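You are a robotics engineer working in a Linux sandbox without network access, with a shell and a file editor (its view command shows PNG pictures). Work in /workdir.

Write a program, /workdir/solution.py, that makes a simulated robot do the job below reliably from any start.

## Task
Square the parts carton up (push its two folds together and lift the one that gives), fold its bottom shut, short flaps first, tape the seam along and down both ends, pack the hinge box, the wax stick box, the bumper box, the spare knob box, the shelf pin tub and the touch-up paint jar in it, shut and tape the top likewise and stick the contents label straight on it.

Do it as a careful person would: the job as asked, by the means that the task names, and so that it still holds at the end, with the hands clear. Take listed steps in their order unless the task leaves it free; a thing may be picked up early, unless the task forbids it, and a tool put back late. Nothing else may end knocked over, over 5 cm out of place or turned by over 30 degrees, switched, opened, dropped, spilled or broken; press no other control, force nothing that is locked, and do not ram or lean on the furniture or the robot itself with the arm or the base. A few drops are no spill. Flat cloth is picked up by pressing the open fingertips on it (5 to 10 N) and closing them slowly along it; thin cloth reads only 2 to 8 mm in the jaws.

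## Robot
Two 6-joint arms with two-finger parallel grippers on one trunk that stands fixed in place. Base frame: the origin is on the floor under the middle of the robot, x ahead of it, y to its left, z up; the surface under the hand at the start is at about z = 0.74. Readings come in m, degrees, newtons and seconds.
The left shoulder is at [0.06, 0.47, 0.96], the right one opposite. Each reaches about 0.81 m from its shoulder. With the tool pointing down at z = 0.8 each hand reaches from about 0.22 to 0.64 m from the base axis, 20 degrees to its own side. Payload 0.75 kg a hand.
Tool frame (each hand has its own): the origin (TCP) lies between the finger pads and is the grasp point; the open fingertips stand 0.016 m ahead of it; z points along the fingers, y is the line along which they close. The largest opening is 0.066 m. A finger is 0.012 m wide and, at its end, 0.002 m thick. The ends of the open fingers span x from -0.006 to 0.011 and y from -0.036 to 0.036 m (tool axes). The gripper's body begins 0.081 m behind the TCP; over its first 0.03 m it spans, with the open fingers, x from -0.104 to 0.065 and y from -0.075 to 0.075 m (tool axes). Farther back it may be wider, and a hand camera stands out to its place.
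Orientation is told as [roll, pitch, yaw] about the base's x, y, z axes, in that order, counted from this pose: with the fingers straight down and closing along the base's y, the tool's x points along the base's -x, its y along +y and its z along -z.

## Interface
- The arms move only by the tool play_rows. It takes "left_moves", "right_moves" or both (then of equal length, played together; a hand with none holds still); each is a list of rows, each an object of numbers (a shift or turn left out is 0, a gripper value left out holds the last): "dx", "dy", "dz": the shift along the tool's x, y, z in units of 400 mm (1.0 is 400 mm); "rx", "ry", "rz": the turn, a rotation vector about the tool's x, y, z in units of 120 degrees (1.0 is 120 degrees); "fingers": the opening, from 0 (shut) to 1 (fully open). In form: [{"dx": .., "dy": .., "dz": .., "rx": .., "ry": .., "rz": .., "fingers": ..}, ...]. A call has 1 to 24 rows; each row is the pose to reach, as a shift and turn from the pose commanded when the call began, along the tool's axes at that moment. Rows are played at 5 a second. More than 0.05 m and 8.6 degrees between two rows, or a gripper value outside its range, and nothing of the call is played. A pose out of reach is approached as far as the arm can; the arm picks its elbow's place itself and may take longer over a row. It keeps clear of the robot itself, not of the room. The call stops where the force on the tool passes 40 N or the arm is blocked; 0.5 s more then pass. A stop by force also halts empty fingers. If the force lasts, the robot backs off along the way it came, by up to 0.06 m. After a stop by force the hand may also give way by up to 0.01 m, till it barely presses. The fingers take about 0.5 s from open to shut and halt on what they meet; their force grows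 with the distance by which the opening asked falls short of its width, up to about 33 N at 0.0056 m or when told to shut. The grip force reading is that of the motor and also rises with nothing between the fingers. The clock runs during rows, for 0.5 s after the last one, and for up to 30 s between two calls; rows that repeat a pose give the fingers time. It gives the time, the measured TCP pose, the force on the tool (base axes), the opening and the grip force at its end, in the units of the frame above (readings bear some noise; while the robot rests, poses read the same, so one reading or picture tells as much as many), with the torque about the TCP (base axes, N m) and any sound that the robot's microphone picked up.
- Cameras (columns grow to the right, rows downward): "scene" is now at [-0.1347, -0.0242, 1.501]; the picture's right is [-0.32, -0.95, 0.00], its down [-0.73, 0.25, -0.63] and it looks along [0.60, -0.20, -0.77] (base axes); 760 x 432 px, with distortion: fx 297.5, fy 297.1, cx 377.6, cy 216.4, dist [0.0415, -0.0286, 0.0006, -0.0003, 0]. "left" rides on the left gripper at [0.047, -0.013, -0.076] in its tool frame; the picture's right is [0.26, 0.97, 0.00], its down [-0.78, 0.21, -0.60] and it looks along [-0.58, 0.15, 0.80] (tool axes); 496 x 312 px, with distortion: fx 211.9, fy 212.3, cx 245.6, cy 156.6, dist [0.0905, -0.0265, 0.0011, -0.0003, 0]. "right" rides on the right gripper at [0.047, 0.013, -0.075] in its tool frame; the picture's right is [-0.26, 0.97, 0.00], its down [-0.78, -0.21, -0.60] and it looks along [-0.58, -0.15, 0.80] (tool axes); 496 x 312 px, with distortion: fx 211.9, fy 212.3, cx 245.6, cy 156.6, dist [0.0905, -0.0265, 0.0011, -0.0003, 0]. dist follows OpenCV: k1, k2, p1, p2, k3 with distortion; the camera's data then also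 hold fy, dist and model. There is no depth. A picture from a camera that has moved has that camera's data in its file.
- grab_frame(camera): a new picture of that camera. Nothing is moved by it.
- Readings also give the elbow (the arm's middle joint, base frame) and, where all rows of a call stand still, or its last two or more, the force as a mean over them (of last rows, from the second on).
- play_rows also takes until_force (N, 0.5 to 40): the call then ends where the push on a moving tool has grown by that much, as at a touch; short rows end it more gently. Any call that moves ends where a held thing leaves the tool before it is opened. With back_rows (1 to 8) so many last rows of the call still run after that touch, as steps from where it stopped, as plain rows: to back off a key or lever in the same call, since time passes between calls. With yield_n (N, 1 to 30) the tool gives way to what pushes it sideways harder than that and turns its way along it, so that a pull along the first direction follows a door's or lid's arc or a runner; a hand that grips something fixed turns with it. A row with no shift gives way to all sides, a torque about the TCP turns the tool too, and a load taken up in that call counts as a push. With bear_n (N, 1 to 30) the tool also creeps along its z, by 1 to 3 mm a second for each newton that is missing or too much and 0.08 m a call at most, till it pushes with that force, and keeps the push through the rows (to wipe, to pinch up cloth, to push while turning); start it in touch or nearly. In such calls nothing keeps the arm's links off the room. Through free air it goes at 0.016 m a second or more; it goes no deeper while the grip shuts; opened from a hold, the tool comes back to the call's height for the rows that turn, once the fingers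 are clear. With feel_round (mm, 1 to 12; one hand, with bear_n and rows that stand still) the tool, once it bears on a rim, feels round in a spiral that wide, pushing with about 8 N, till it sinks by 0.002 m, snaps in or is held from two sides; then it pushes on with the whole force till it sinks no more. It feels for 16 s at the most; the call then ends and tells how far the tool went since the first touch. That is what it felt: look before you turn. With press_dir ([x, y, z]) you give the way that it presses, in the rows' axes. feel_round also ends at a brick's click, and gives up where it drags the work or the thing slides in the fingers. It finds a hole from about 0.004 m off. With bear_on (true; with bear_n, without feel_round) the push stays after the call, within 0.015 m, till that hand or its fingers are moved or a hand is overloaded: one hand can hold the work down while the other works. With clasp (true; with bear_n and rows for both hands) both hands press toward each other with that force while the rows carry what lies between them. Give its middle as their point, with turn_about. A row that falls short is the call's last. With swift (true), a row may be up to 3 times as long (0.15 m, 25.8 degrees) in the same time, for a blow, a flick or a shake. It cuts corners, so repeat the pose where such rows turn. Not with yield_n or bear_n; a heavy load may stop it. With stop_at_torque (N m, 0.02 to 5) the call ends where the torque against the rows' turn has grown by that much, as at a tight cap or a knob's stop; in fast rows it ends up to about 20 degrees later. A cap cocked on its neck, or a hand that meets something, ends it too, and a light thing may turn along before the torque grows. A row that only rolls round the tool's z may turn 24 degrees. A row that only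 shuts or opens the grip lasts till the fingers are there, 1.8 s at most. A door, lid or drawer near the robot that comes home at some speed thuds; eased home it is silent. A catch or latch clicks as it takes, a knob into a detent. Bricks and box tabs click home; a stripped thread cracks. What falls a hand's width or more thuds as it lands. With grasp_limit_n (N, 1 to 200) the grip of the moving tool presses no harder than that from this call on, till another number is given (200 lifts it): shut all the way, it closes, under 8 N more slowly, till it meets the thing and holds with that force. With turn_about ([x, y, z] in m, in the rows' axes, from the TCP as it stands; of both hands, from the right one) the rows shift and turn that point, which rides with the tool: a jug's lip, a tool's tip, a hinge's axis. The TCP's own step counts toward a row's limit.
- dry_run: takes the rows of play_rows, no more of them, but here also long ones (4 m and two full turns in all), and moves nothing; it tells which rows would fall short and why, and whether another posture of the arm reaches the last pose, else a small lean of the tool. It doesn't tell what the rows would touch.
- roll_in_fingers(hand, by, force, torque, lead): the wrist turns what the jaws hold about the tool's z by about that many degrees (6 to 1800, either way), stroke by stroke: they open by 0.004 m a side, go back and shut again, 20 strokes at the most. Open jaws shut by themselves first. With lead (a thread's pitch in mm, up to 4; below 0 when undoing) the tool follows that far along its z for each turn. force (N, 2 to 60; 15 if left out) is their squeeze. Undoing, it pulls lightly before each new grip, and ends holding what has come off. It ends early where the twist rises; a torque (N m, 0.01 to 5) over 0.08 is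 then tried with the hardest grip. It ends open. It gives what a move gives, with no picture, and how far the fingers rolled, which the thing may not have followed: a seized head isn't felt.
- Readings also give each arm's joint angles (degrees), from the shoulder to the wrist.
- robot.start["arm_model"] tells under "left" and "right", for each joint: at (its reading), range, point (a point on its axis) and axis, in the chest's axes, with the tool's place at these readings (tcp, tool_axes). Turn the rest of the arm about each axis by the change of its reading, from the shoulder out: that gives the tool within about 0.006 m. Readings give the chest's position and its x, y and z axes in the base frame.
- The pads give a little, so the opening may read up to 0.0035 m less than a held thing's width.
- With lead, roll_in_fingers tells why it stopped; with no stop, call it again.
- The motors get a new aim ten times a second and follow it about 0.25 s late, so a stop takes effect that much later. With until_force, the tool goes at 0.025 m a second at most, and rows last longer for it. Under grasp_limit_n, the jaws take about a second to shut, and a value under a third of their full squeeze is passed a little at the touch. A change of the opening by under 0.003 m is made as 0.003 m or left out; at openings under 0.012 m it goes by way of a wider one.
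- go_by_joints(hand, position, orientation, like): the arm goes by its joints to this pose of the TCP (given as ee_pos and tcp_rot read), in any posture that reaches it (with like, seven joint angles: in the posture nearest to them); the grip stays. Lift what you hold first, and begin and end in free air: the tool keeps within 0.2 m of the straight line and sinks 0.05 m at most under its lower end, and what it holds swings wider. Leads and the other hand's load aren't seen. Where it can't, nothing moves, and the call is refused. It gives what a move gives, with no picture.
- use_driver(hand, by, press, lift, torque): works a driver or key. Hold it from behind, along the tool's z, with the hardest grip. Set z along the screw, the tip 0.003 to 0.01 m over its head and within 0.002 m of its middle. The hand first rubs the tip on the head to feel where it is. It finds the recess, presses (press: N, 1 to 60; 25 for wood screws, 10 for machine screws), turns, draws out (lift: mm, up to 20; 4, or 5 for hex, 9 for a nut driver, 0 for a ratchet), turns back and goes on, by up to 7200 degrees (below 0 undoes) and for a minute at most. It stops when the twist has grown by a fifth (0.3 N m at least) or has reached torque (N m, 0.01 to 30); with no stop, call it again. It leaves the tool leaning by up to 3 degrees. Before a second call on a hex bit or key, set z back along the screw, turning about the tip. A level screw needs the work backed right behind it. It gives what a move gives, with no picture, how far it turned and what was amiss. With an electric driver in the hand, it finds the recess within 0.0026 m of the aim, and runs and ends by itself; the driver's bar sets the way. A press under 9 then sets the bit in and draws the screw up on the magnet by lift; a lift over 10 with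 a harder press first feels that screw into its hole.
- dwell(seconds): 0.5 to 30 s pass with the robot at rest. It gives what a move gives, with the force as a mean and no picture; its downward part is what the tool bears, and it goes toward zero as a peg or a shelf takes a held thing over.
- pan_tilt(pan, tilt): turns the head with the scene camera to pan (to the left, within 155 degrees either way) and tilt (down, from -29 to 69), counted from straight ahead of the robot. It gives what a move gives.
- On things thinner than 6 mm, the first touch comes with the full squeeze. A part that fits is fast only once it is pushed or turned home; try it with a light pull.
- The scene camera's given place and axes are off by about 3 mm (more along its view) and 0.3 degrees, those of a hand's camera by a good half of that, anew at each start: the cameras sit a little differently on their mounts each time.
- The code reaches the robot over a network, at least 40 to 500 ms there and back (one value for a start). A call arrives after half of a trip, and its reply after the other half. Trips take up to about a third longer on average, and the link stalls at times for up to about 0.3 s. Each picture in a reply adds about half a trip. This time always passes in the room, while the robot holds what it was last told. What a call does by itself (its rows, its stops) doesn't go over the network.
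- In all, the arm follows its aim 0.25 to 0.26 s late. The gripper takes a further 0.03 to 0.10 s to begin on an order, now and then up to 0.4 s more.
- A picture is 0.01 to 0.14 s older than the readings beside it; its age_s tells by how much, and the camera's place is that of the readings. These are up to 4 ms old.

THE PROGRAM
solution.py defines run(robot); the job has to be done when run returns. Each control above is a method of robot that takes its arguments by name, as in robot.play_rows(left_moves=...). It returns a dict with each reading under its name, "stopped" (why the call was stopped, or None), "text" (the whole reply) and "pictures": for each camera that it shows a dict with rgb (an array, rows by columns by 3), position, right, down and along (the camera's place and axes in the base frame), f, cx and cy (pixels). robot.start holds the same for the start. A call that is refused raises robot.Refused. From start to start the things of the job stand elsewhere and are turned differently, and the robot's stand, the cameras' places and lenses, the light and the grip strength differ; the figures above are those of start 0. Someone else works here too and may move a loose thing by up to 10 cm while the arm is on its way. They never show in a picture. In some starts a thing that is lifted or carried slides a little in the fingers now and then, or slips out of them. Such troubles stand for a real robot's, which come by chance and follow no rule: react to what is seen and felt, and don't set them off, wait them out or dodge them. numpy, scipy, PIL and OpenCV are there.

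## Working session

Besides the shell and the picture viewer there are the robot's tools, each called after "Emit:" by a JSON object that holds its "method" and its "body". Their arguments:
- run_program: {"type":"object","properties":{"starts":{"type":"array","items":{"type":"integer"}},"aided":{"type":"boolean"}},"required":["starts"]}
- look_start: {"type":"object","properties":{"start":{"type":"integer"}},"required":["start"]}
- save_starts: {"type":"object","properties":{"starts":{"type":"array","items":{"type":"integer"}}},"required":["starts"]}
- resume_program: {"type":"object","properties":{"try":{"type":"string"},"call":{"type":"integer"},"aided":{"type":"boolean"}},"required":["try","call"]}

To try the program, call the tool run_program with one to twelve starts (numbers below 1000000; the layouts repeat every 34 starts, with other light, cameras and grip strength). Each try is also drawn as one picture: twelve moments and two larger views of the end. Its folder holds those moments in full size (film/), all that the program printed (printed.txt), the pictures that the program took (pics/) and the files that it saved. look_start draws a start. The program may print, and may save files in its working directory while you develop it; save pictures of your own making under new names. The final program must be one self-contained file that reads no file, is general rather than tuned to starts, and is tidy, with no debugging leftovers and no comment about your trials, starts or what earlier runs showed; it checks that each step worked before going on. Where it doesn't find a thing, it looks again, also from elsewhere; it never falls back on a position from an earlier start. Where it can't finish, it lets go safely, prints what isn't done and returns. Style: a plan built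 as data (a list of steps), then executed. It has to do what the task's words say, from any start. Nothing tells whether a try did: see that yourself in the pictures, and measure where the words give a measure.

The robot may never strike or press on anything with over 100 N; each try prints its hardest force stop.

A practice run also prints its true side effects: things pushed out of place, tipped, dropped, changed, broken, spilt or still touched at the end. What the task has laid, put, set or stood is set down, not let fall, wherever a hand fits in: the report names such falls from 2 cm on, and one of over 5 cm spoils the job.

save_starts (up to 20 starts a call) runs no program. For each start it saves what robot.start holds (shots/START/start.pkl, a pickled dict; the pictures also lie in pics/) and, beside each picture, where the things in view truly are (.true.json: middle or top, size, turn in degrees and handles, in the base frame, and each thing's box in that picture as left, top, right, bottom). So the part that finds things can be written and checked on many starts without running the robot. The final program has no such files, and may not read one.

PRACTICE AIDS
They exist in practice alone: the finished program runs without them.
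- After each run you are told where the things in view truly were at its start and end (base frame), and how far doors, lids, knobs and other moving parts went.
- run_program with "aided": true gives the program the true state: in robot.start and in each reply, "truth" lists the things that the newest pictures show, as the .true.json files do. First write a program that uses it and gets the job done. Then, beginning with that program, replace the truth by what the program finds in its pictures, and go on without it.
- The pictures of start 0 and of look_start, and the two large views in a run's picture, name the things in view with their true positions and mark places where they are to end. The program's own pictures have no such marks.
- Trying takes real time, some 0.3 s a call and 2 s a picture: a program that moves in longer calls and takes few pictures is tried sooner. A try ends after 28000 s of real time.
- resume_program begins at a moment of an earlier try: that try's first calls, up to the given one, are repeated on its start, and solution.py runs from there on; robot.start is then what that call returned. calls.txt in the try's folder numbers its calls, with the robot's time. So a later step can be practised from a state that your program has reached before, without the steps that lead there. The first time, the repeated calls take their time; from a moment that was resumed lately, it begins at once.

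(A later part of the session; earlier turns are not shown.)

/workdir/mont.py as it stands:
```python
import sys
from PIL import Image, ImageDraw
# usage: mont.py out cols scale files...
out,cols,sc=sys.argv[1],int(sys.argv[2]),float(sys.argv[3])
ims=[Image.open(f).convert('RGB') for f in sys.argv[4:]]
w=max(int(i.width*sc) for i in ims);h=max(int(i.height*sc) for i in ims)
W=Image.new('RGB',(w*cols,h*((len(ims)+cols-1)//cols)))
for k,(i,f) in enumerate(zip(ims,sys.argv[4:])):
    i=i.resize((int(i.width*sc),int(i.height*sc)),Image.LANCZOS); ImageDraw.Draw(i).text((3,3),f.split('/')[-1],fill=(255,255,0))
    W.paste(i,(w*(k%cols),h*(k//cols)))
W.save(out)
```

```bash
cd /workdir; cat src/world.py src/carton.py src/things.py src/skills.py
```

```text
# ---------------------------------------------------------------- what the arms must keep clear of

def block(centre, size, R=np.eye(3)):
    return np.asarray(centre, float), R, np.asarray(size, float) / 2


def distances(points, blocks):
    """Distance from each point to the nearest of the blocks."""
    centre, R, half = (np.array(part) for part in zip(*blocks))
    beyond = np.abs(np.einsum("pbi,bij->pbj", points[:, None] - centre, R)) - half
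    return (np.linalg.norm(np.maximum(beyond, 0), axis=2) + np.minimum(beyond.max(2), 0)).min(1)


def gripper_balls(hand, opening):
    """The gripper as balls (x, y, z, radius) in the tool frame; the first four are its fingertips."""
    finger = [(0.002, 0.0, 0.011, 0.004), (0.002, 0.0, 0.0, 0.006), (0.001, 0.002, -0.015, 0.008), (0.0, 0.004, -0.032, 0.011),
              (-0.006, 0.008, -0.05, 0.013), (0.006, 0.008, -0.05, 0.013), (-0.012, 0.01, -0.068, 0.014), (0.012, 0.01, -0.068, 0.014)]
    balls = [(x, side * (opening / 2 + y), z, r) for x, y, z, r in finger for side in (1, -1)]
    balls += [(x, y, z, 0.008) for x in (-0.025, 0.0, 0.025) for y in np.linspace(-0.067, 0.067, 8) for z in (-0.089, -0.105)]
    balls += [(0.047, -0.013 if hand == "left" else 0.013, -0.088, 0.018), (-0.08, 0.0, -0.105, 0.027), (-0.05, 0.0, -0.13, 0.018),
              (0.0, 0.0, -0.135, 0.036), (0.0, 0.0, -0.17, 0.036)]
    return np.array(balls)


def arm_balls(hand, q, opening, held=None):
    """Centres and radii of balls that fill the arm and what it holds (balls in the tool frame)."""
    points, _, (p, R) = chain(hand, q)
    tool = gripper_balls(hand, opening) if held is None else np.vstack([gripper_balls(hand, opening), held])
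    fore = points[3] + np.linspace(0, 1, 8)[:, None] * (points[2] - points[3])
    upper = points[2] + np.linspace(0.2, 0.8, 4)[:, None] * (points[1] - points[2])
    return (np.vstack([p + tool[:, :3] @ R.T, fore, upper]),
            np.r_[tool[:, 3], 0.036, 0.036, 0.036, 0.034, 0.034, 0.04, 0.05, 0.055, [0.045] * 4])


def gap_between(a, b):
    return float((cdist(a[0], b[0]) - a[1][:, None] - b[1]).min())


CAMERA_PLACE = {"left": vec(0.047, -0.013, -0.076), "right": vec(0.047, 0.013, -0.076)}
CAMERA_AXIS = {"left": vec(-0.5, 0.14, 0.85), "right": vec(-0.5, -0.14, 0.85)}
ROBOT_BLOCKS = [block((-0.12, 0, 0.72), (0.6, 1.2, 0.2)), block((-0.17, 0, 1.25), (0.14, 0.14, 0.9)),
                block((0.04, 0.47, 0.85), (0.2, 0.18, 0.1)), block((0.04, -0.47, 0.85), (0.2, 0.18, 0.1))]


def shortest_way(start, goal, free, rng, tries=400):
    """Joint vectors from start to goal such that free(a, b) holds for each leg."""
    if free(start, goal):
        return [start, goal]
    reached = [[(start, None)], [(goal, None)]]
    for attempt in range(tries):
        mine, theirs = reached[attempt % 2], reached[1 - attempt % 2]
        parent = mine[rng.integers(len(mine)) if rng.random() < 0.6 else 0]
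        q = parent[0] + rng.random() * 0.5 * (theirs[0][0] - parent[0]) + rng.normal(0, 1, 6) * [0.25, 0.25, 0.3, 0.4, 0.4, 0.5]
        q[1] -= 0.15
        if joint_margin(q) < 5 or not free(parent[0], q):
            continue
        mine.append((q, parent))
        for other in sorted(theirs, key=lambda node: np.abs(node[0] - q).sum())[:3]:
            if free(q, other[0]):
                halves = []
                for node in (mine[-1], other):
                    halves.append([])
                    while node is not None:
                        halves[-1].append(node[0])
                        node = node[1]
                way = (halves[0][::-1] + halves[1])[::1 if attempt % 2 == 0 else -1]
                k = 0
                while k < len(way) - 2:
                    if free(way[k], way[k + 2]):
                        del way[k + 1]
                    else:
                        k += 1
                return way
    raise OutOfReach("no free way for the arm")


class Planner(Rig):
    """A rig that knows what stands around it."""

    def __init__(self, robot):
        super().__init__(robot)
        self.things = {"robot": ROBOT_BLOCKS, "bench": [block((0.8, 0, TABLE - 0.05), (1.2, 3.0, 0.1))]}
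        self.held = {hand: None for hand in HANDS}
        self.rng = np.random.default_rng(0)

    def balls(self, hand, q=None, opening=None):
        arm = self.arm[hand]
        return arm_balls(hand, arm.goal if q is None else q, arm.opening if opening is None else opening, self.held[hand])

    def blocks(self, skip=()):
        return [b for name, group in self.things.items() if name not in skip for b in group]

    def room(self, hand, q, opening=None, skip=(), other=True):
        """The least distance from the arm at q to the things and to the other arm.

        The robot guards its own body by the joints' readings, so that is checked for the readings as well."""
        true, read = self.balls(hand, q, opening), self.balls(hand, q - self.arm[hand].offset, opening)
        least = min((distances(true[0], self.blocks(skip)) - true[1]).min(), (distances(read[0], ROBOT_BLOCKS) - read[1]).min())
        if other:
            mate = self.arm[OTHER[hand]]
            least = min(least, gap_between(true, self.balls(mate.hand)) - 0.005,
                        gap_between(read, self.balls(mate.hand, mate.goal - mate.offset)))
        return float(least)

    def rate(self, hand, way, fingers, skip=(), other=False):
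        """How much room there is along a way, a degree to a joint's limit counting as 1.5 mm."""
        try:
            found = postures_for(hand, way)
        except OutOfReach:
            return -1.0
        margin, path = found[0]
        room = min(self.room(hand, q, fingers * FULL_OPENING, skip, other) for q in path[::-2] + path[:1])
        return min(room, 0.0015 * margin)

    def transfer(self, hand, q, fingers=None):
        """Bring the arm to joint angles q through free air."""
        arm = self.arm[hand]
        if fingers is not None and abs(fingers * FULL_OPENING - arm.opening) > 0.003 and fingers * FULL_OPENING < arm.opening:
            self.grip(hand, fingers, 2)
        opening = arm.opening if fingers is None else fingers * FULL_OPENING
        for attempt in range(3):
            start = arm.goal
            ends = [(self.balls(hand, s)[0], min(self.room(hand, s, opening), 0.03) - 0.003) for s in (start, q)]

            def free(a, b):
                n = int(np.abs(self.balls(hand, a)[0] - self.balls(hand, b)[0]).max() / 0.015 + np.abs(a - b).max() / 0.2) + 2
                for k in sorted(range(1, n + 1), key=lambda k: -(k & -k)):
                    s = a + (b - a) * k / n
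                    centres = self.balls(hand, s)[0]
                    wanted = min([0.03] + [room + 0.15 * np.abs(centres - end).max() for end, room in ends])
                    if self.room(hand, s, opening) < wanted:
                        return False
                return True

            way = shortest_way(start, q, free, self.rng)
            if all(self.leg(hand, b, fingers) for b in way[1:]):
                return
        raise Trouble(f"the {hand} arm is blocked on its way")

    def leg(self, hand, q, fingers):
        """Go straight by the joints; where the wrist is nearly straight, rows cannot tell the joints' way."""
        path = self.swing_path(hand, q)
        bent = [abs(s[4]) > 0.25 for s in [self.arm[hand].goal] + path]
        first = 0
        while first < len(path):
            last = first + 1
            if bent[first] and bent[last]:
                while last < len(path) and bent[last + 1]:
                    last += 1
                went = self.follow({hand: path[first:last]}, {hand: fingers})
            else:
                while last < len(path) and not bent[last] and (last < first + 6 or abs(path[last - 1][4]) < 0.12):
                    last += 1
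                went = self.by_joints(hand, path[last - 1])
            if not went:
                return False
            first = last
        if fingers is not None and abs(fingers * FULL_OPENING - self.arm[hand].opening) > 0.004:
            self.grip(hand, fingers, 2)
        return True

    def make_ready(self, hand, poses, fingers=None):
        """Go to the first of the poses, in the wrist posture that can follow them all."""
        now = self.arm[hand].goal
        _, path = max(postures_for(hand, poses), key=lambda f: min(f[0], 12) - np.abs(f[1][0] - now).sum())
        self.transfer(hand, path[0], fingers)

    def view_from(self, hand, eye, point):
        """Take a picture of a point with a hand's camera from about the place `eye`."""
        now, options = self.arm[hand].goal, []
        along = unit(point - eye)
        for spin in range(0, 360, 20):
            R = rot(along, spin) @ frame(along, np.cross(Z + 0.01 * X, along)) @ frame(CAMERA_AXIS[hand], Y).T
            try:
                first = ik(hand, eye - R @ CAMERA_PLACE[hand], R)
            except OutOfReach:
                continue
            options += [(np.abs(q - now).sum(), q) for q in (first, other_wrist(first))
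                        if joint_margin(q) > 8 and self.room(hand, q, FULL_OPENING) > 0.025]
        if not options:
            raise OutOfReach(f"the {hand} camera cannot look from {np.round(eye, 2)}")
        self.transfer(hand, min(options, key=lambda option: option[0])[1], 1)
        self.call("dwell", seconds=0.5)
        return self.look(hand)


# ---------------------------------------------------------------- the carton

LENGTH, WIDTH, HEIGHT, BOARD = 0.24, 0.17, 0.101, 0.004
LONG_FLAP, SHORT_FLAP = 0.085, 0.082


def tip(p, R):
    """The tool pose that puts the fingertips at p."""
    return p - 0.016 * R[:, 2], R


class Carton:
    """The carton standing upright: the middle of its upper rim, its long direction and its upper flaps' angles."""

    def __init__(self, middle, along, flaps=(0, 0), shear=0.0):
        self.middle, self.along = np.array(middle, float), unit(vec(*along[:2], 0))
        self.across = np.cross(Z, self.along)
        self.short, self.long = flaps
        self.shear = shear

    def at(self, along, across, up=0.0):
        return self.middle + (along + across * np.tan(np.radians(self.shear))) * self.along + across * self.across + up * Z

    def hinge(self, kind, side):
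        """Middle of an upper flap's crease, and the way in which that flap folds."""
        if kind == "short":
            return self.at(side * (LENGTH / 2 + 0.001), 0, -BOARD), -side * rot(Z, -self.shear) @ self.along
        return self.at(0, side * (WIDTH / 2 + 0.001)), -side * self.across

    def blocks(self, kinds=("short", "long")):
        R = np.column_stack([self.along, self.across, Z])
        depth = self.middle[2] - TABLE
        out = []
        for kind, span, reach, angle in (("short", WIDTH, SHORT_FLAP, self.short), ("long", LENGTH, LONG_FLAP, self.long)):
            for side in (1, -1):
                hinge, inward = self.hinge(kind, side)
                edge = np.cross(Z, inward)
                out.append(block(vec(*hinge[:2], (TABLE + hinge[2]) / 2), (BOARD, span, hinge[2] - TABLE), np.column_stack([inward, edge, Z])))
                if kind in kinds:
                    R = rot(edge, angle) @ np.column_stack([inward, edge, Z])
                    out.append(block(hinge + reach / 2 * R[:, 2], (BOARD, span - 0.005, reach), R))
        return out


def on_flap(hinge, inward, angle, radius, off=0.0):
    """The point at radius from a flap's crease, off its outer face, when it is folded by angle."""
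    c, s = np.cos(np.radians(angle)), np.sin(np.radians(angle))
    return hinge + radius * (c * Z + s * inward) + off * (s * Z - c * inward)


# ---------------------------------------------------------------- the other things of the job

ITEM_SIZE = {"hinge box": (0.078, 0.044, 0.040), "wax stick box": (0.075, 0.032, 0.022), "bumper box": (0.062, 0.040, 0.020),
             "spare knob box": (0.046, 0.042, 0.040), "shelf pin tub": (0.041, 0.041, 0.034), "touch-up paint jar": (0.041, 0.041, 0.042)}
ROUND = ("shelf pin tub", "touch-up paint jar")


class Item:
    """A thing to pack: the middle of its underside and the direction of its length."""

    def __init__(self, name, foot, yaw):
        self.name, self.foot, self.yaw = name, np.array(foot, float), yaw
        self.size = vec(*ITEM_SIZE[name])

    def blocks(self):
        middle = self.foot + self.size[2] / 2 * Z
        if self.name in ROUND:
            return [block(middle, self.size * [0.92, 0.38, 1], rot(Z, a)) for a in (0, 45, 90, 135)]
        return [block(middle, self.size, rot(Z, self.yaw))]

    def grip(self, tilt, along=0.0):
        """Tool pose in the item's frame, closing across it and leaning back along it by tilt."""
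        return vec(along, 0, max(0.022, self.size[2] - 0.013)), rot(Y, -tilt) @ DOWN

    def balls(self, grip):
        r = min(self.size[1:]) / 2
        reach = self.size / 2 - r
        centres = np.array([vec(x, y, self.size[2] / 2) for x in (-reach[0], 0, reach[0]) for y in (-reach[1], reach[1])])
        return np.column_stack([(centres - grip[0]) @ grip[1], np.full(len(centres), 1.15 * r)])


def placed(grip, origin, axes):
    """The tool pose for a grip on a thing whose frame has this origin and these axes."""
    return origin + axes @ grip[0], axes @ grip[1]


def raised(pose, by):
    return pose[0] + by * Z, pose[1]


LABEL = vec(0.114, 0.076)


class Feeder:
    """The label feeder, given by the middle of its label and the direction from the label's free edge inward."""

    def __init__(self, middle, yaw):
        self.middle, self.yaw, self.axes = vec(*middle[:2], TABLE + 0.075), yaw, rot(Z, yaw)

    def blocks(self):
        return [block(self.middle + self.axes @ vec(0.026, 0, -0.0375), (0.12, 0.12, 0.075), self.axes)]

    def label_blocks(self):
        return [block(self.middle, (*LABEL, 0.002), self.axes)]


# ---------------------------------------------------------------- the steps

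L, R = HANDS


def joined(*ways):
    """Ways for both hands, one after the other."""
    return {hand: sum((way[hand] for way in ways), []) for hand in HANDS}


def clasp(point, az, roll, gap=0.0, force=0.0):
    """Both hands on the carton's end walls: the left one is a pivot, the right one's two fingertips turn it."""
    u = heading(az)
    up, lean = rot(u, roll) @ Z, np.radians(6 * np.cos(np.radians(roll)))
    z = -np.cos(lean) * u - np.sin(lean) * up
    left, right = aim(az, 7), frame(z, np.cross(z, up))
    reach = (LENGTH / 2 + BOARD + 0.001 + gap) * u
    return {L: [(*tip(point - reach + 0.004 * left[:, 0], left), force * u)],
            R: [(*tip(point + reach - 0.002 * right[:, 0], right), -force * u)]}


class Job(Planner):
    def move_carton(self, start, end, top, force=12):
        """Clasp the carton at start and set it down at end (each: point between the hands, azimuth, roll), by way of height top."""
        (p0, az0, roll0), (p1, az1, roll1) = start, end
        over = [(vec(*(p0 + (p1 - p0) * k)[:2], top), az0 + (az1 - az0) * k, roll0 + (roll1 - roll0) * k) for k in np.linspace(0, 1, 13)]
        carry = joined(*(clasp(*at, force=force) for at in over))
        near = clasp(p0 + 0.02 * Z, az0, roll0, 0.035)
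        away = clasp(p1 + 0.02 * Z, az1, roll1, 0.035)
        whole = joined(near, clasp(*start), carry, clasp(*end), away)
        for hand, fingers in ((L, 0), (R, 0.85)):
            self.make_ready(hand, whole[hand], fingers)
        self.trace(clasp(*start, gap=0.012))
        for hand in HANDS:
            self.settle(hand)
        self.trace(joined(clasp(*start, gap=0.001), clasp(*start, force=force)), step=0.007); self.note('clasped')
        self.trace({hand: way[:1] for hand, way in carry.items()}, step=0.015); self.note('up')
        self.trace({hand: way[1:7] for hand, way in carry.items()}, step=0.015, turn=5); self.note('half')
        self.trace({hand: way[7:] for hand, way in carry.items()}, step=0.015, turn=5); self.note('over')
        self.trace(clasp(p1 + 0.012 * Z, az1, roll1, force=force), step=0.015)
        self.trace(clasp(p1 - 0.004 * Z, az1, roll1, force=force), step=0.006); self.note('down')
        self.trace(joined(clasp(*end), clasp(*end, gap=0.012), away), step=0.008); self.note('away')

    def pick(self, hand, item, yaw, grip):
        fingers = min(1.0, (item.size[1] + 0.02) / FULL_OPENING)
        at = placed(grip, item.foot, rot(Z, yaw))
        self.make_ready(hand, [raised(at, 0.07), at], fingers)
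        self.settle(hand)
        self.look(hand)
        self.go(hand, *raised(at, 0.03))
        self.settle(hand)
        self.go(hand, *at, step=0.012)
        width = self.grip(hand, 0); print('  pick', item.name, width)
        del self.things[item.name]
        self.held[hand] = item.balls(grip)
        self.arm[hand].load = (0.6, np.zeros(3))
        self.go(hand, *raised(at, 0.08), step=0.02)

    def release(self, hand, item):
        self.grip(hand, (item.size[1] + 0.01) / FULL_OPENING)
        self.held[hand] = None
        self.arm[hand].load = NO_LOAD

    def set_down(self, hand, item, grip):
        at = placed(grip, item.foot, rot(Z, item.yaw))
        self.make_ready(hand, [raised(at, 0.06), at])
        self.go(hand, *raised(at, 0.015))
        self.settle(hand)
        self.go(hand, *raised(at, -0.002), step=0.008)
        self.release(hand, item)
        self.go(hand, *raised(at, 0.07))
        self.things[item.name] = item.blocks()

    def pack_pose(self, item, grip, along, across, level):
        """The item leans toward the carton's middle, so that the gripper fits between the flaps, and stands on its inner edge."""
        K, side = self.carton, np.sign(across)
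        axes = rot(K.along, side * PACK_LEAN) @ np.column_stack([K.along, K.across, Z])
        edge = vec(*K.at(along, across - side * item.size[1] / 2)[:2], TABLE + level)
        return placed(grip, edge + side * item.size[1] / 2 * axes[:, 1], axes)


PACK_LEAN = 19
```

```bash
cd /workdir; cat src/dev.py src/dev2.py src/steps0.py src/steps1.py; cat mock.py sh.sh lr.sh
```

```text
import builtins, pickle, os, json, glob, time
np.set_printoptions(precision=4, suppress=True, linewidth=170)
_log = open('log.txt', 'w')
def print(*a, **k): builtins.print(*a, **k, file=_log, flush=True)
TRUTH = {}
_call = Rig.call
def _dev_call(self, name, **kw):
    self.n = getattr(self, 'n', 0) + 1
    r = _call(self, name, **kw)
    self.fresh = {t['name'].replace('parts carton ', ''): t for t in r.get('truth', []) or []}
    TRUTH.update(self.fresh)
    if 'left_ee_pos' in r:
        odd = [l for l in r["text"].split("\n") if not l.startswith(("time_s", "left_", "right_", "chest", "head", "left joints", "right joints", "truth", "stops so far"))]
        if odd: print("   >>", self.n, [o[:150] for o in odd])
    return r
Rig.call = _dev_call
def carton(g, tag=''):
    T = g.fresh; s = f'#{g.n} {tag} '
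    if 'parts carton' in T: t = T['parts carton']; s += f"C{t['centre']} y{t['yaw']:.0f} t{t['tilt']} "
    for n, t in sorted(T.items(), key=lambda a: a[0].split()[1:]):
        if 'now' in t and (abs(t['now']) > 2.5 or 'wall' in n) and not (n == 'back wall' and 'left wall' in T): s += ''.join(w[0] for w in n.split()[:2]) + f"={t['now']:.0f} "
    print(s)
def show(g, h, tag=''):
    a = g.arm[h]
    print(f"#{g.n} {tag} {h[0]} p{a.pose[0].round(3)} e{((a.pose[0] - a.target[0]) * 1000).round(0)} dq{np.degrees(a.q - a.goal).round(1)} F{a.force.round(0)} o{a.opening}")
def start_id(robot):
    return int(os.getcwd().split('start')[-1].split('_')[0]) if 'start' in os.getcwd() else int(os.environ.get('START', 0))
def dev_rig(robot):
    g = Planner(robot); g.n = 0
    g.fresh = {t['name'].replace('parts carton ', ''): t for t in robot.start.get('truth', [])}; TRUTH.update(g.fresh)
    f = f'/workdir/cache/cal{start_id(robot)}.pkl'
    if os.path.exists(f): fit = pickle.load(open(f, 'rb'))
    else:
        fit = calibrate(g); pickle.dump(fit, open(f, 'wb')); print({k: v for k, v in fit.items() if k != 'offset'}, {h: np.degrees(v).round(2) for h, v in fit['offset'].items()})
    use_calibration(g, fit); g.mark = fit['mark']
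    return g
def keep(g, **extra):
    """state for resume_program"""
    st = {h: (a.sent, a.goal, a.trim, a.load) for h, a in g.arm.items()}; extra['_push'] = {h: a.push for h, a in g.arm.items()}; extra['_world'] = (g.things, g.held)
    if g.reply['time_s'] < 0: return
    extra['_reply'] = {k: v for k, v in g.reply.items() if k != 'pictures'}; extra['_truth'] = dict(TRUTH); extra['_fresh'] = dict(g.fresh)
    pickle.dump((st, extra, g.n), open(f"/workdir/cache/st{start_id(None)}_{g.reply['time_s']:.1f}.pkl", 'wb')); print('KEEP call', g.n, 'time', g.reply['time_s'], [k for k in extra if k[0] != '_'])
def resumed(robot):
    g = dev_rig(robot); t = robot.start['time_s']
    fs = sorted((round(abs(float(f.split('_')[-1][:-4]) - t) * 2), -os.path.getmtime(f), f) for f in glob.glob(f"/workdir/cache/st{start_id(None)}_*.pkl"))
    if not fs or fs[0][0] > 1: print('no kept state', t); return g, {}
    st, extra, g.n = pickle.load(open(fs[0][2], 'rb')); TRUTH.update({**extra.get('_truth', {}), **g.fresh})
    for h, a in g.arm.items(): a.sent, a.goal, a.trim, a.load = st[h]
    for h, f in extra.get('_push', {}).items(): g.arm[h].push = f
    if '_world' in extra: g.things, g.held = extra['_world']
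    if '_reply' not in extra and g.fresh: extra.update(_reply={k: v for k, v in robot.start.items() if k != 'pictures'}, _truth=dict(TRUTH), _fresh=dict(g.fresh)); pickle.dump((st, extra, g.n), open(fs[0][2], 'wb'))
    return g, extra
def flat_frame():
    """A = middle of left fold on the table, u = along walls to the right fold, a = toward the top flaps"""
    f = TRUTH['front bottom flap']; u = -unit(f['axis']); a = unit(np.cross(Z, u))
    m = np.array(f['pivot']) + 0.051 * a; m[2] = TABLE
    return m - 0.12 * u, u, a
def devpick(g, h, n, s):
    t=TRUTH[n]; c=np.array(t['centre']); c[2]=max(c[2],0.759)
    az=azimuth(c-SHOULDER[h]); yaw=az+wrap(t['yaw']-az,180) if 'box' in n else az
    for tilt in range(0,50,5):
        R=rot(np.cross(heading(az),Z),tilt)@rot(Z,yaw)@DOWN
        try:
            if min(joint_margin(ik(h,c+d*Z,R)) for d in (0,0.08))>8: break
        except Trouble: pass
    g.swing({h:(c+0.08*Z,R)},{h:1}); g.settle(h); g.go(h,c,step=0.015); g.settle(h)
    print(n, g.grip(h,0)); g.go(h,c+0.08*Z)
    R2=rot(Z,-yaw if 'box' in n else -az)@R; p=vec(*s,c[2])
    g.swing({h:(p+0.08*Z,R2)}); g.settle(h); g.go(h,p,step=0.015); g.grip(h,1); g.go(h,p+0.08*Z); print(TRUTH[n]['centre'])
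def watch(g, n=8, dt=0.5):
    for k in range(n): g.call('dwell', seconds=dt); carton(g, f"t={g.reply['time_s']:.1f}")
def keepview(g, cam, name):
    v = g.look(cam); pickle.dump(v.__dict__, open(f'view_{name}.pkl', 'wb')); return v
ROLLER = vec(0.2355, -0.0348, 0)
def gun_axes(s, lean):
    c, sn = np.cos(np.radians(lean)), np.sin(np.radians(lean))
    ex = -(c * Z + sn * s); ey = -(c * s - sn * Z)
    return np.column_stack([ex, ey, np.cross(ex, ey)])
def gun_tool(grip, roller, s, lean):
    G = gun_axes(s, lean); return roller + G @ (grip[0] - ROLLER), G @ grip[1]
def gun_state(g, grip, tag=''):
    p, R = g.pose('right'); G = R @ grip[1].T; o = p - G @ grip[0]; t = g.fresh.get('red tape gun')
    s = f"#{g.n} {tag} roller{(o + G @ ROLLER).round(3)} e{((p - g.target('right')[0]) * 1000).round(0)} dq{np.degrees(g.arm['right'].q - g.arm['right'].goal).round(1)} F{g.arm['right'].force.round(0)} o{g.arm['right'].opening}"
    if t: s += f" slip h{(G.T @ (t['handles'][0] - o) * 1000).round(0)} c{((G.T @ (t['centre'] - o) - [.0934, .017, 0]) * 1000).round(0)} tilt {t['tilt']} vs {np.degrees(np.arccos(G[2,2])):.1f}"
    print(s)
def dev_take_gun(g, beta, at=0.05, depth=0.006):
    h = 'right'; grip = (vec(at, 0, -depth), aim(0, 90 - beta, 180))
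    for k in range(2):
        t = TRUTH['red tape gun']; G = rot(Z, t['yaw']); P = t['handles'][0] + G @ grip[0]; R = G @ grip[1]
        g.make_ready(h, [(P + 0.08 * Z, R), (P, R)], 0.62); g.look(h)
    g.settle(h); g.go(h, P + 0.04 * Z); g.settle(h); g.go(h, P, step=0.015); print('grip', g.grip(h, 0)); gun_state(g, grip)
    g.arm[h].load = (5.5, grip[1].T @ (vec(0.11, 0.01, 0) - grip[0]))
    return grip, (P, R)
def fork(u, down, side=1):
    z = -np.cos(np.radians(down)) * u - np.sin(np.radians(down)) * Z
    n = np.cross(np.cross(z, Z), z); return frame(z, side * n), unit(n)
def box_truth(g):
    """centre, u (left->right wall), a (bottom->top), m (front->back wall) from whatever is in view"""
    T = g.fresh; th = np.radians(next((T[n]['now'] if n != 'back wall' else 180 - T[n]['now'] for n in ('left wall', 'right wall', 'back wall') if n in T), 90))
    e = 0.1725 * vec(np.cos(th), 0, np.sin(th)); P, Q = [], []
    mid = {'front': -e / 2, 'back': e / 2, 'left': vec(-0.1225, 0, 0), 'right': vec(0.1225, 0, 0)}
    for n, t in T.items():
        w = n.split()
        if n == 'parts carton': P.append(mid['front']); Q.append(t['centre'])
        elif w[-1] == 'wall': P.append(mid[w[0]]); Q.append(t['centre'])
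        elif w[-1] == 'flap': P.append(mid[w[0]] + vec(0, (0.051 if w[0] in ('front', 'back') else 0.047) * (1 if w[1] == 'top' else -1), 0)); Q.append(t['pivot'])
    P, Q = np.array(P), np.array(Q); r, res = Rotation.align_vectors(Q - Q.mean(0), P - P.mean(0)); R = r.as_matrix()
    c = Q.mean(0) - R @ P.mean(0); print(f'   box c{c.round(3)} u{R[:,0].round(2)} a{R[:,1].round(2)} th{np.degrees(th):.0f} n{len(P)} res{res*1000:.1f}')
    return c, R[:, 0], R[:, 1], R[:, 2]
def true_carton(g, flaps=(0, 0), rim=0.051):
    g.look('scene'); c, u, a, m = box_truth(g); T = g.fresh
    th = next((T[n]['now'] if n != 'back wall' else 180 - T[n]['now'] for n in ('left wall', 'right wall', 'back wall') if n in T), 90)
    K = Carton(c + rim * Z, u, flaps, (90 - th) * np.sign(np.cross(Z, u) @ m)); g.things['carton'] = K.blocks(); return K
_follow = Rig.follow
def _dev_follow(self, paths, *a, **k):
    n = len(next(iter(paths.values()))); gap = 1
    for i in range(n):
        B = [self.balls(h, paths[h][i] if h in paths else None) for h in HANDS]; gap = min(gap, gap_between(*B))
        B = [self.balls(h, (paths[h][i] if h in paths else self.arm[h].goal) - self.arm[h].offset) for h in HANDS]
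        gap = min(gap, gap_between(*B) + .008, *[(distances(b[0], ROBOT_BLOCKS[:1]) - b[1]).min() + .004 for b in B])
    m = min(joint_margin(q) for p in paths.values() for q in p)
    if gap < 0.012 or m < 4:
        s = f'   !! call {self.n + 1} gap {gap * 1000:.0f} margin {m:.0f}'; print(s)
        if self.reply['time_s'] < 0: builtins.print(s)
    return _follow(self, paths, *a, **k)
Rig.follow = _dev_follow
def note(g, tag=''):
    g.look('scene'); show(g, 'left', tag); show(g, 'right'); box_truth(g)
Job.note = note
def job(robot):
    global Planner
    Planner = Job; return resumed(robot)
def true_item(g, n):
    t = TRUTH[n]; it = Item(n, vec(*t['centre'][:2], TABLE), t['yaw']); g.things[n] = it.blocks(); return it
def in_carton(g, n):
    t = g.fresh.get(n); K = g.carton
    if not t: return n + ' unseen'
    c = np.array(t['centre']) - K.middle
    return f"{n}: u{c @ K.along * 1000:.0f} a{c @ K.across * 1000:.0f} z{(t['centre'][2] - TABLE) * 1000:.0f} yaw{wrap(t['yaw'] - azimuth(K.along), 180):.0f} tilt{t['tilt']}"
L_, R_ = 'left', 'right'
def square(g, A, u, top=138, side=1):
    B = A + 0.24 * u
    stop = aim(azimuth(u) + 15, 48, -90)
    def radial(th): return np.cos(np.radians(th)) * u + np.sin(np.radians(th)) * Z
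    def poke(th, push, down=45, press=0.0, lift=0.0):
        R = aim(azimuth(-u), down, side * 28)
        low = R[:, 1] * -np.sign(R[:, 1] @ (Z - u))
        edge = B + 0.004 * Z + (0.17 - press) * radial(th) - push * u + lift * Z
        return edge + 0.006 * R[:, 0] - 0.034 * low - 0.016 * R[:, 2], R
    g.swing({L_: tip(A - 0.015 * u + 0.04 * Z, stop), R_: poke(2, -0.015, lift=0.04)}, {L_: 0, R_: 1})
    g.trace({L_: [tip(A - 0.014 * u - 0.001 * Z, stop)], R_: [poke(2, -0.014, lift=-0.003)]}, step=0.015)
    g.trace({L_: [tip(A + 0.006 * u - 0.001 * Z, stop)], R_: [poke(2, 0.012, lift=-0.003)]}, step=0.006); show(g, L_); show(g, R_); carton(g)
    g.trace({R_: [poke(8, 0.012), poke(14, 0.012), poke(20, 0.008)]}, step=0.01); show(g, R_); carton(g)
    g.trace({R_: [poke(th, 0.004, np.interp(th, [40, 80], [45, 80])) for th in range(30, 81, 10)]}, step=0.015); show(g, R_); carton(g); g.look('scene')
    g.go(R_, *poke(85, 0.0, 88, lift=-0.002)); show(g, R_); carton(g); g.look('scene')
    g.trace({L_: [tip(A - 0.04 * u + 0.02 * Z, stop), tip(A - 0.15 * u + 0.2 * Z, stop)]}); show(g, R_); carton(g)
    for ths in ((95, 105), (115, 125), (top,)):
        g.trace({R_: [poke(th, 0, 88, lift=-0.002) for th in ths]}, step=0.015); show(g, R_); carton(g)
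    g.look('scene'); watch(g, 1, 1)
    g.trace({R_: [poke(th, 0, 88, lift=np.interp(th, [100, 130], [0.004, 0])) for th in range(130, 99, -10)] + [poke(95, 0, 88, lift=0.05)]}, step=0.015); show(g, R_); carton(g); g.look('scene')
def clasp_pose(c, u, side_axis, spread_axis, sign, gap, lean=25):
    """sign +1: left hand (points along u). side_axis: the way the fingers lean"""
    z = np.cos(np.radians(lean)) * sign * u + np.sin(np.radians(lean)) * side_axis
    R = frame(z, spread_axis)
    if R[:, 0] @ side_axis < 0: R = frame(z, -spread_axis)
    return tip(c - sign * (0.1245 + gap) * u + 0.006 * R[:, 0], R)
def prepare(g, h, poses, fingers=None):
    found = postures_for(h, poses); now = g.arm[h].goal
    m, path = max(found, key=lambda f: min(f[0], 12) - np.abs(f[1][0] - now).sum())
    print('  prepare', h, [round(f[0]) for f in found], np.degrees(path[0]).round())
    if fingers is not None: g.grip(h, fingers, 2)
    t = g.reply['time_s']; g.by_joints(h, path[0]); show(g, h, f"dt={g.reply['time_s'] - t:.1f}")
def flip90(g, c, u, a, to, squeeze=0.013):
    def both(c, T, gap): return {L_: [clasp_pose(c, u, T @ a, T @ Z, 1, gap)], R_: [clasp_pose(c, u, T @ a, T @ Z, -1, gap)]}
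    I = np.eye(3); c = c + 0.01 * Z
    ways = {L_: [], R_: []}
    for ph in range(0, 91, 10):
        T = rot(np.cross(Z, a), ph); k = ph / 90; s, co = np.sin(np.radians(ph)), np.cos(np.radians(ph))
        p = c * (1 - k) + to * k; p[2] = TABLE + 0.098 * co + 0.136 * s + 0.025
        for h, w in both(p, T, -squeeze).items(): ways[h] += w
    for h in HANDS: prepare(g, h, both(c + 0.16 * Z, I, 0.05)[h] + both(c, I, 0.025)[h] + ways[h], 1)
    g.trace(both(c, I, 0.025)); g.settle(L_); g.settle(R_)
    g.trace(both(c, I, -squeeze), step=0.01); show(g, L_); show(g, R_); carton(g); g.look('scene')
    for k in range(0, 10, 2):
        g.trace({h: w[k:k + 2] for h, w in ways.items()}, step=0.012, turn=4); box_truth(g)
        if (g.pose(R_)[0] - g.target(R_)[0]) @ u < 0.004:
            print('lost'); g.trace({h: [(g.target(h)[0] + s * 0.05 * u, g.target(h)[1])] for h, s in ((L_, -1), (R_, 1))}); g.look('scene'); return False
    g.look('scene')
    p[2] = TABLE + 0.136 - 0.002
    g.trace(both(p, T, -squeeze), step=0.006); show(g, L_); show(g, R_); carton(g)
    g.trace(both(p, T, 0.03), step=0.015); carton(g); g.look('scene'); box_truth(g); return True
def pinch_flip(g, c, u, a, to, yaw, th=85):
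    h = L_; local = vec(0.085 * np.cos(np.radians(th)) - 0.07, -0.111, 0.086); C0 = np.column_stack([u, a, Z])
    z = unit(vec(1, 1, 0)); Rl = frame(z, Z)
    if Rl[1, 0] < 0: Rl = frame(z, -Z)
    def pose(c, C, back=0): return c + C @ (local - back * z), C @ Rl
    way = []
    for ph in range(0, 91, 10):
        k = ph / 90; s, co = np.sin(np.radians(ph)), np.cos(np.radians(ph))
        p = c * (1 - k) + to * k; p[2] = TABLE + 0.089 * co + 0.136 * s + 0.04
        way.append(pose(p, rot(Z, yaw * k) @ rot(np.cross(Z, a), ph) @ C0))
    start = pose(c, C0, 0.07)
    prepare(g, h, [(start[0] + 0.08 * Z, start[1]), start, pose(c, C0)] + way, 0.6)
    g.go(h, *start); g.settle(h); g.go(h, *pose(c, C0), step=0.015); g.settle(h); carton(g); print('grip', g.grip(h, 0)); carton(g); g.look('scene')
    for k in range(0, 10, 2):
        g.trace({h: way[k:k + 2]}, step=0.02); show(g, h); box_truth(g); carton(g)
    g.look('scene')
    for dz in (-0.015, -0.015, -0.012): g.shift(h, dz * Z); show(g, h); box_truth(g); carton(g)
    g.look('scene')
def flap_tip(hinge, inward, th, r=0.065, off=0.004):
    t = np.radians(th); return hinge + r * (np.cos(t) * Z + np.sin(t) * inward) + off * (np.sin(t) * Z - np.cos(t) * inward)
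def flap_way(K, kind, side, R, angles, radius, moment, shift=0.0):
    hinge, inward = K.hinge(kind, side); way = []
    hinge = hinge + shift * (K.along if kind == 'long' else K.across)
    for a in angles:
        r = radius(a); p = on_flap(hinge, inward, a, r, 0.006)
        way.append((*tip(p, R), (on_flap(hinge, inward, a, r, -0.994) - p) * moment(a) / r))
    return way
def square_by_pinch(g, K):
    hinge, inward = K.hinge('short', 1); w0 = np.cross(inward, Z); corner = hinge + 0.085 * w0
    def pinch(shear, back=0):
        w = rot(Z, -shear) @ K.across; z = unit(-Z + 0.3 * w); R = frame(z, np.cross(Z, w))
        if R[:, 0] @ w > 0: R = frame(z, -np.cross(Z, w))
        return corner - 0.095 * w + 0.07 * Z - back * z, R
    g.make_ready(R_, [pinch(K.shear, 0.05), pinch(K.shear), pinch(-4)], 0.5)
    g.settle(R_); g.go(R_, *pinch(K.shear), step=0.015); g.settle(R_); print(g.grip(R_, 0)); carton(g)
    g.go(R_, *pinch(-4), step=0.01); carton(g)
    g.grip(L_, 0.5); p, R = g.target(L_); g.go(L_, p - 0.04 * R[:, 2] + 0.04 * Z); carton(g)
    g.grip(R_, 0.6); g.go(R_, *pinch(-4, 0.05)); carton(g)
def gun_balls(grip):
    b = [(x, 0, 0, 0.018) for x in np.linspace(-0.05, 0.08, 6)] + [(0.1326 + 0.028 * np.cos(a), 0.0264 + 0.028 * np.sin(a), 0, 0.032) for a in np.arange(6) * np.pi / 3]
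    b += [(0.2376, -0.0348, z, 0.0125) for z in (-0.016, 0, 0.016)] + [(0.2, -0.02, 0, 0.02)]
    b = np.array(b); b[:, :3] = (b[:, :3] - grip[0]) @ grip[1]; return b
def hold_flaps(g, K, at=-0.07, force=14, down=50, roll=0):
    R = aim(azimuth(K.along), down, roll)
    way = [(*tip(K.at(at, 0, h), R), -f * Z) for h, f in ((0.085, 0), (0.05, 0), (0.03, 3), (0.004, force))]
    g.make_ready(L_, way, 1); g.settle(L_); g.trace({L_: way[1:]}, step=0.012); show(g, L_); carton(g)
def true_grip(g, grip):
    """tool pose in the gun frame, from truth"""
    t = g.fresh.get('red tape gun')
    if not t: return grip
    p, R = g.pose(R_); G = R @ grip[1].T; d = G.T @ (np.array(t['centre']) - t['handles'][0])
    G = G @ rot(Y, -np.degrees(np.arctan2(d[2], d[0])))
    o = (np.array(t['handles'][0]) + t['centre'] - G @ vec(.0934, .017, 0)) / 2
    new = G.T @ (p - o), G.T @ R; new[0][1] = 0
    print('  grip', new[0].round(4), 'beta', np.degrees(np.arcsin(new[1][0, 2])).round(1)); return new
def gun_true(g, K, grip):
    """roller (along, across, up) in the carton frame and lean, from truth"""
    t = g.fresh.get('red tape gun')
    if not t: return 'no truth'
    p, R = g.pose(R_); G = R @ grip[1].T; d = unit(np.array(t['centre']) - t['handles'][0]); d0 = G @ unit(vec(.0934, .017, 0))
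    G = Rotation.align_vectors([d], [d0])[0].as_matrix() @ G
    r = np.array(t['centre']) + G @ (ROLLER - [.0934, .017, 0]) - K.middle
    return f"r({r @ K.along * 1000:.0f},{r @ K.across * 1000:.0f},{r[2] * 1000:.0f}) lean {np.degrees(np.arctan2(G[:, 0] @ K.along, -G[2, 0])):.0f} e{((p - g.target(R_)[0]) @ np.column_stack([K.along, K.across, Z]) * 1000).round(0)} F{(g.arm[R_].force @ np.column_stack([K.along, K.across, Z])).round(0)} o{g.arm[R_].opening}"
def side_hold(g, K, force=16, at=-0.06, across=0.055):
    R = aim(azimuth(K.along) - 62, 45, 0)
    way = [(*tip(K.at(at, across + o, h), R), -f * Z) for o, h, f in ((0.02, 0.04, 0), (0, 0.015, 0), (0, 0.004, force))]
    g.make_ready(L_, way, 1); g.settle(L_); g.trace({L_: way[1:]}, step=0.012); show(g, L_); carton(g)
def top_picture(g, K, name='top.png'):
    v = g.look('scene'); xs = np.arange(-.16, .16, .0005); cs = np.arange(-.1, .1, .0005)
    P = K.middle + xs[None, :, None] * K.along + cs[::-1, None, None] * K.across + .002 * Z
    im = v.sample(v.rgb, v.project(P)).copy(); cv2.imwrite(name, im[..., ::-1])
"""kinematic dry check of solution.py: python3 mock.py [start [kept time]]"""
import sys,pickle,json,os,runpy,copy,glob
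exec(open('/workdir/src/core.py').read())
class Mock:
    class Refused(Exception): pass
    def __init__(s,n,t=None):
        s.start=pickle.load(open(f'/workdir/shots/{n}/start.pkl','rb')); s.pics=s.start['pictures']
        s.start['truth']=[t for c in('scene','left','right') for t in json.load(open(f'/workdir/shots/{n}/pics/000_{c}.true.json'))['things']]
        s.start['truth'].append({'name': 'red tape gun', 'centre': [0.494, -0.681, 0.769], 'yaw': 10.0, 'tilt': 0,'handles': [[0.405, -0.714, 0.769]]})
        gun=s.start['truth'][-1]
        if t:
            ex=pickle.load(open(f'/workdir/cache/st{n}_{t}.pkl','rb'))[1]; s.start.update(ex['_reply']); s.start['truth']=list({'red tape gun':gun,**ex['_truth'],**ex['_fresh']}.values())
        s.r=dict(s.start); s.r['text']='time_s'; s.r['stopped']=None; A={h:Arm(h,s.r) for h in HANDS}; s.P={h:A[h].reading for h in A}; s.Q={h:A[h].angles for h in A}; s.n=0
        if t:
            for h,x in pickle.load(open(f'/workdir/cache/st{n}_{t}.pkl','rb'))[0].items(): s.P[h]=x[0]
        s.r['time_s']=-1.0
    def put(s,h):
        q=np.degrees(s.Q[h])*JOINT_SIGN[h]
        s.r[h+'_ee_pos']=s.P[h][0];s.r[h+'_tcp_rot']=Rotation.from_matrix(s.P[h][1]@DOWN.T).as_euler('xyz',degrees=True);s.r[h+'_joint angles']=np.insert(q,2,0)
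    def play_rows(s,**k):
        s.n+=1
        for h in SHOULDER:
            p0,R0=s.P[h]
            for row in k.get(h+'_moves',[]):
                p=p0+R0@vec(*[row.get(a,0) for a in('dx','dy','dz')])*.4;R=R0@turned(vec(*[row.get(a,0) for a in('rx','ry','rz')])*120)
                q=ik(h,p,R,s.Q[h])
                if (q<JOINT_RANGE[:,0]).any() or (q>JOINT_RANGE[:,1]).any() or np.abs(q-s.Q[h]).max()>0.6: print('MOCK: bad row call',s.n,h,p,np.degrees(q).round())
                s.P[h]=p,R;s.Q[h]=q
            s.put(h)
        return dict(s.r)
    def go_by_joints(s,hand,position,orientation,like):
        s.n+=1; s.Q[hand]=np.radians(np.delete(like,2))*JOINT_SIGN[hand]; s.P[hand]=vec(*position),Rotation.from_euler('xyz',orientation,degrees=True).as_matrix()@DOWN; s.put(hand); return dict(s.r)
    def __getattr__(s,n):
        def f(**k): s.n+=1; return dict(s.r)
        return f
os.makedirs('/tmp/mock',exist_ok=True);os.chdir('/tmp/mock');n=int(sys.argv[1]) if len(sys.argv)>1 else 0;os.environ['START']=str(n)
runpy.run_path('/workdir/solution.py')['run'](Mock(n,sys.argv[2] if len(sys.argv)>2 else None));print('mock ok')
#!/bin/bash
# sh.sh N cols scale : log + montage of last N pics
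cd /workdir; d=$(./lr.sh); cut -c1-${W:-200} $d/log.txt; [ -n "$1" ] && python3 mont.py /tmp/a.png ${2:-3} ${3:-0.7} $(ls $d/pics/*.png | tail -$1)
#!/bin/bash
# print last run dir
ls -d /workdir/runs/*/ | sort | tail -${1:-1} | head -1
```

Emit:
{"method": "resume_program", "body": {"try": "054_start0", "call": 337, "aided": true}}

```text
start 0: the program ran to its end; ended at 815 s after 51 calls; force stops 2, the hardest at 41 N; side effects: none; picture: runs/063_start0/film.png
truly, at the start (base frame, m): hinge box middle [0.308, 0.049, 0.76], turned 97.0 degrees; parts carton inside top [0.425, -0.26, 0.828], turned -90.0 degrees; wax stick box middle [0.345, -0.045, 0.751], turned -89.0 degrees; bumper box middle [0.424, 0.112, 0.75], turned 159.0 degrees; spare knob box middle [0.42, -0.045, 0.76], turned -89.0 degrees; shelf pin tub middle [0.502, 0.003, 0.757], turned 146.0 degrees; touch-up paint jar middle [0.414, 0.019, 0.761], turned -159.0 degrees; contents label middle [0.59, 0.005, 0.815], turned -90.0 degrees; parts carton front bottom flap middle [0.376, -0.26, 0.742], turned to 0.0 degrees (shut 90.0, open 0.0); parts carton left bottom flap middle [0.38, -0.225, 0.749], turned to 0.0 degrees (shut 90.0, open 0.0); parts carton back bottom flap middle [0.376, -0.43, 0.752], turned to 0.0 degrees (shut 90.0, open 0.0); parts carton left wall middle [0.47, -0.225, 0.749], turned to 2.0 degrees (shut 90.0, open 0.0); parts carton back wall middle [0.47, -0.43, 0.752], turned to 178.0 degrees (shut 90.0, open 0.0); parts carton left top flap middle [0.56, -0.225, 0.749], turned to 0.0 degrees (shut 90.0, open 0.0); parts carton front top flap middle [0.564, -0.26, 0.742], turned to 0.0 degrees (shut 90.0, open 0.0); parts carton back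 top flap middle [0.564, -0.43, 0.752], turned to 0.0 degrees (shut 90.0, open 0.0)
truly, at the end (base frame, m): parts carton middle [0.438, 0.015, 0.821], turned -83.0 degrees; hinge box middle [0.361, 0.096, 0.76], turned 97.0 degrees; parts carton inside top [0.35, 0.016, 0.778], turned -83.0 degrees; wax stick box middle [0.393, 0.407, 0.751], turned 1.0 degrees; bumper box middle [0.358, 0.311, 0.75], turned -179.0 degrees; spare knob box middle [0.355, 0.499, 0.76], turned 0.0 degrees; shelf pin tub middle [0.456, 0.499, 0.757], turned -165.0 degrees; touch-up paint jar middle [0.446, 0.31, 0.761], turned -106.0 degrees; contents label middle [0.59, 0.005, 0.815], turned -90.0 degrees; parts carton right top flap middle [0.368, -0.135, 0.877], turned to 1.4 degrees (shut 90.0, open 0.0); parts carton left wall middle [0.338, 0.121, 0.852], turned to 89.3 degrees (shut 90.0, open 0.0); parts carton right wall middle [0.365, -0.113, 0.789], turned to 89.3 degrees (shut 90.0, open 0.0); parts carton left bottom flap middle [0.342, 0.091, 0.795], turned to 89.9 degrees (shut 90.0, open 0.0); parts carton left top flap middle [0.341, 0.098, 0.939], turned to -0.0 degrees (shut 90.0, open 0.0); green light lead middle [0.396, 0.22, 0.743]; parts carton right bottom flap middle [0.358, -0.06, 0.755], turned to 89.9 degrees (shut 90.0, open 0.0)
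truly, parts that move: parts carton front bottom flap turns from 90 (shut) to 0 (open) degrees: 0 at the start, 0 to 90.2 on the way, 90.2 at the end; parts carton left bottom flap turns from 90 (shut) to 0 (open) degrees: 0 at the start, 0 to 90 on the way, 89.9 at the end; parts carton back bottom flap turns from 90 (shut) to 0 (open) degrees: 0 at the start, 0 to 90.3 on the way, 90.1 at the end; parts carton left wall turns from 90 (shut) to 0 (open) degrees: 2 at the start, 2 to 89.3 on the way, 89.3 at the end; parts carton back wall turns from 90 (shut) to 0 (open) degrees: 178 at the start, 90.7 to 178 on the way, 90.7 at the end; parts carton left top flap turns from 90 (shut) to 0 (open) degrees: 0 at the start, 0 to 0 on the way, -0 at the end; parts carton front top flap turns from 90 (shut) to 0 (open) degrees: 0 at the start, -0.2 to 0 on the way, -0.2 at the end; parts carton back top flap turns from 90 (shut) to 0 (open) degrees: 0 at the start, 0 to 1.3 on the way, 1.3 at the end
```

```bash
cd /workdir; W=170 ./sh.sh 9 3 0.6
```

```text
   box c[ 0.381 -0.115  0.876] u[ 0.56 -0.83  0.  ] a[ 0.  0. -1.] th89 n6 res2.3
   >> 95 ['stopped in row 3 (left hand): the force on the tool passed its limit at 41 N (the readings are from after the stop); the commanded pose is now the mea']
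  pick hinge box 0.0
   !! call 117 gap 6 margin 8
   >> 117 ["left hand out of reach, approached as far as the arm can: row 2 (row 2: the arm would meet the robot's body; short by 0.012 m and 0.0 degrees)"]
   !! call 119 gap 2 margin 8
   !! call 120 gap 2 margin 8
   !! call 121 gap 2 margin 8
   !! call 122 gap 4 margin 8
#123 clasped l p[ 0.304 -0.002  0.847] e[ 2. -3. -2.] dq[-0.1  0.6 -1.  -0.5  0.2 -0.1] F[-7.  8. -1.] o0.0
#123  r p[ 0.458 -0.232  0.844] e[-3. -0. -7.] dq[-0.   0.8  0.6  0.3 -0.1 -0.4] F[ 12. -11.  -3.] o0.0562
   box c[ 0.379 -0.114  0.877] u[ 0.58 -0.82 -0.  ] a[-0.  0. -1.] th89 n9 res2.8
#125 up l p[ 0.302 -0.002  0.931] e[-0. -3. -7.] dq[-0.3  1.3 -0.7 -0.4 -0.2 -0.1] F[-6.  5. -4.] o0.0
#125  r p[ 0.459 -0.23   0.93 ] e[-2.  2. -9.] dq[ 0.2  1.3  0.3  0.4  0.1 -0. ] F[ 2. -6. -3.] o0.0559
   box c[ 0.378 -0.113  0.962] u[ 0.59 -0.81  0.01] a[ 0.01 -0.   -1.  ] th89 n8 res2.0
#128 half l p[0.315 0.073 0.933] e[-0. -3. -5.] dq[-0.5  1.1 -0.4 -1.  -0.4  0.3] F[-3.  8. -3.] o0.0
#128  r p[ 0.42  -0.183  0.932] e[-2.  2. -7.] dq[ 0.4  1.2 -0.1  0.3  0.3 -0.1] F[ 7. -7. -3.] o0.0559
   box c[ 0.334 -0.066  0.937] u[ 0.36 -0.93  0.02] a[0.93 0.36 0.01] th89 n9 res2.3
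#131 over l p[0.328 0.141 0.933] e[-2. -4. -5.] dq[-0.8  1.  -0.1 -0.7 -0.4  0.4] F[-5.  8. -3.] o0.0
#131  r p[ 0.379 -0.131  0.936] e[-2.  2. -6.] dq[ 0.3  1.1  0.   0.3  0.4 -0.1] F[ 1. -8. -2.] o0.0559
   box c[0.344 0.005 0.904] u[ 0.16 -0.99 -0.03] a[-0.   -0.03  1.  ] th89 n9 res2.6
   >> 133 ['stopped in row 3 (left hand): the force on the tool passed its limit at 40 N (the readings are from after the stop); the commanded pose is now the mea']
#134 down l p[0.339 0.141 0.841] e[ 0.  0. -0.] dq[0. 0. 0. 0. 0. 0.] F[ 2.  0. -5.] o0.0
#134  r p[ 0.385 -0.139  0.832] e[-0. -0.  0.] dq[0. 0. 0. 0. 0. 0.] F[ 6. -0. -6.] o0.0559
   box c[0.352 0.004 0.823] u[ 0.14 -0.97 -0.2 ] a[ 0.01 -0.2   0.98] th89 n8 res2.2
#136 away l p[0.32  0.179 0.84 ] e[-5.  1.  2.] dq[-0.1 -0.6  0.9  0.1  0.  -0. ] F[ 1. -0. -3.] o0.0
#136  r p[ 0.385 -0.165  0.85 ] e[-3.  3.  8.] dq[ 0.6 -1.4  0.8  0.3 -0.2  0.4] F[-2. -1. -2.] o0.0559
   box c[0.352 0.004 0.821] u[ 0.11 -0.96 -0.26] a[ 0.03 -0.26  0.97] th89 n7 res1.9
#136  C[0.438, 0.015, 0.821] y-83 t90 lb=90 rb=90 lw=89 rw=89 
KEEP call 136 time 814.9 []
```

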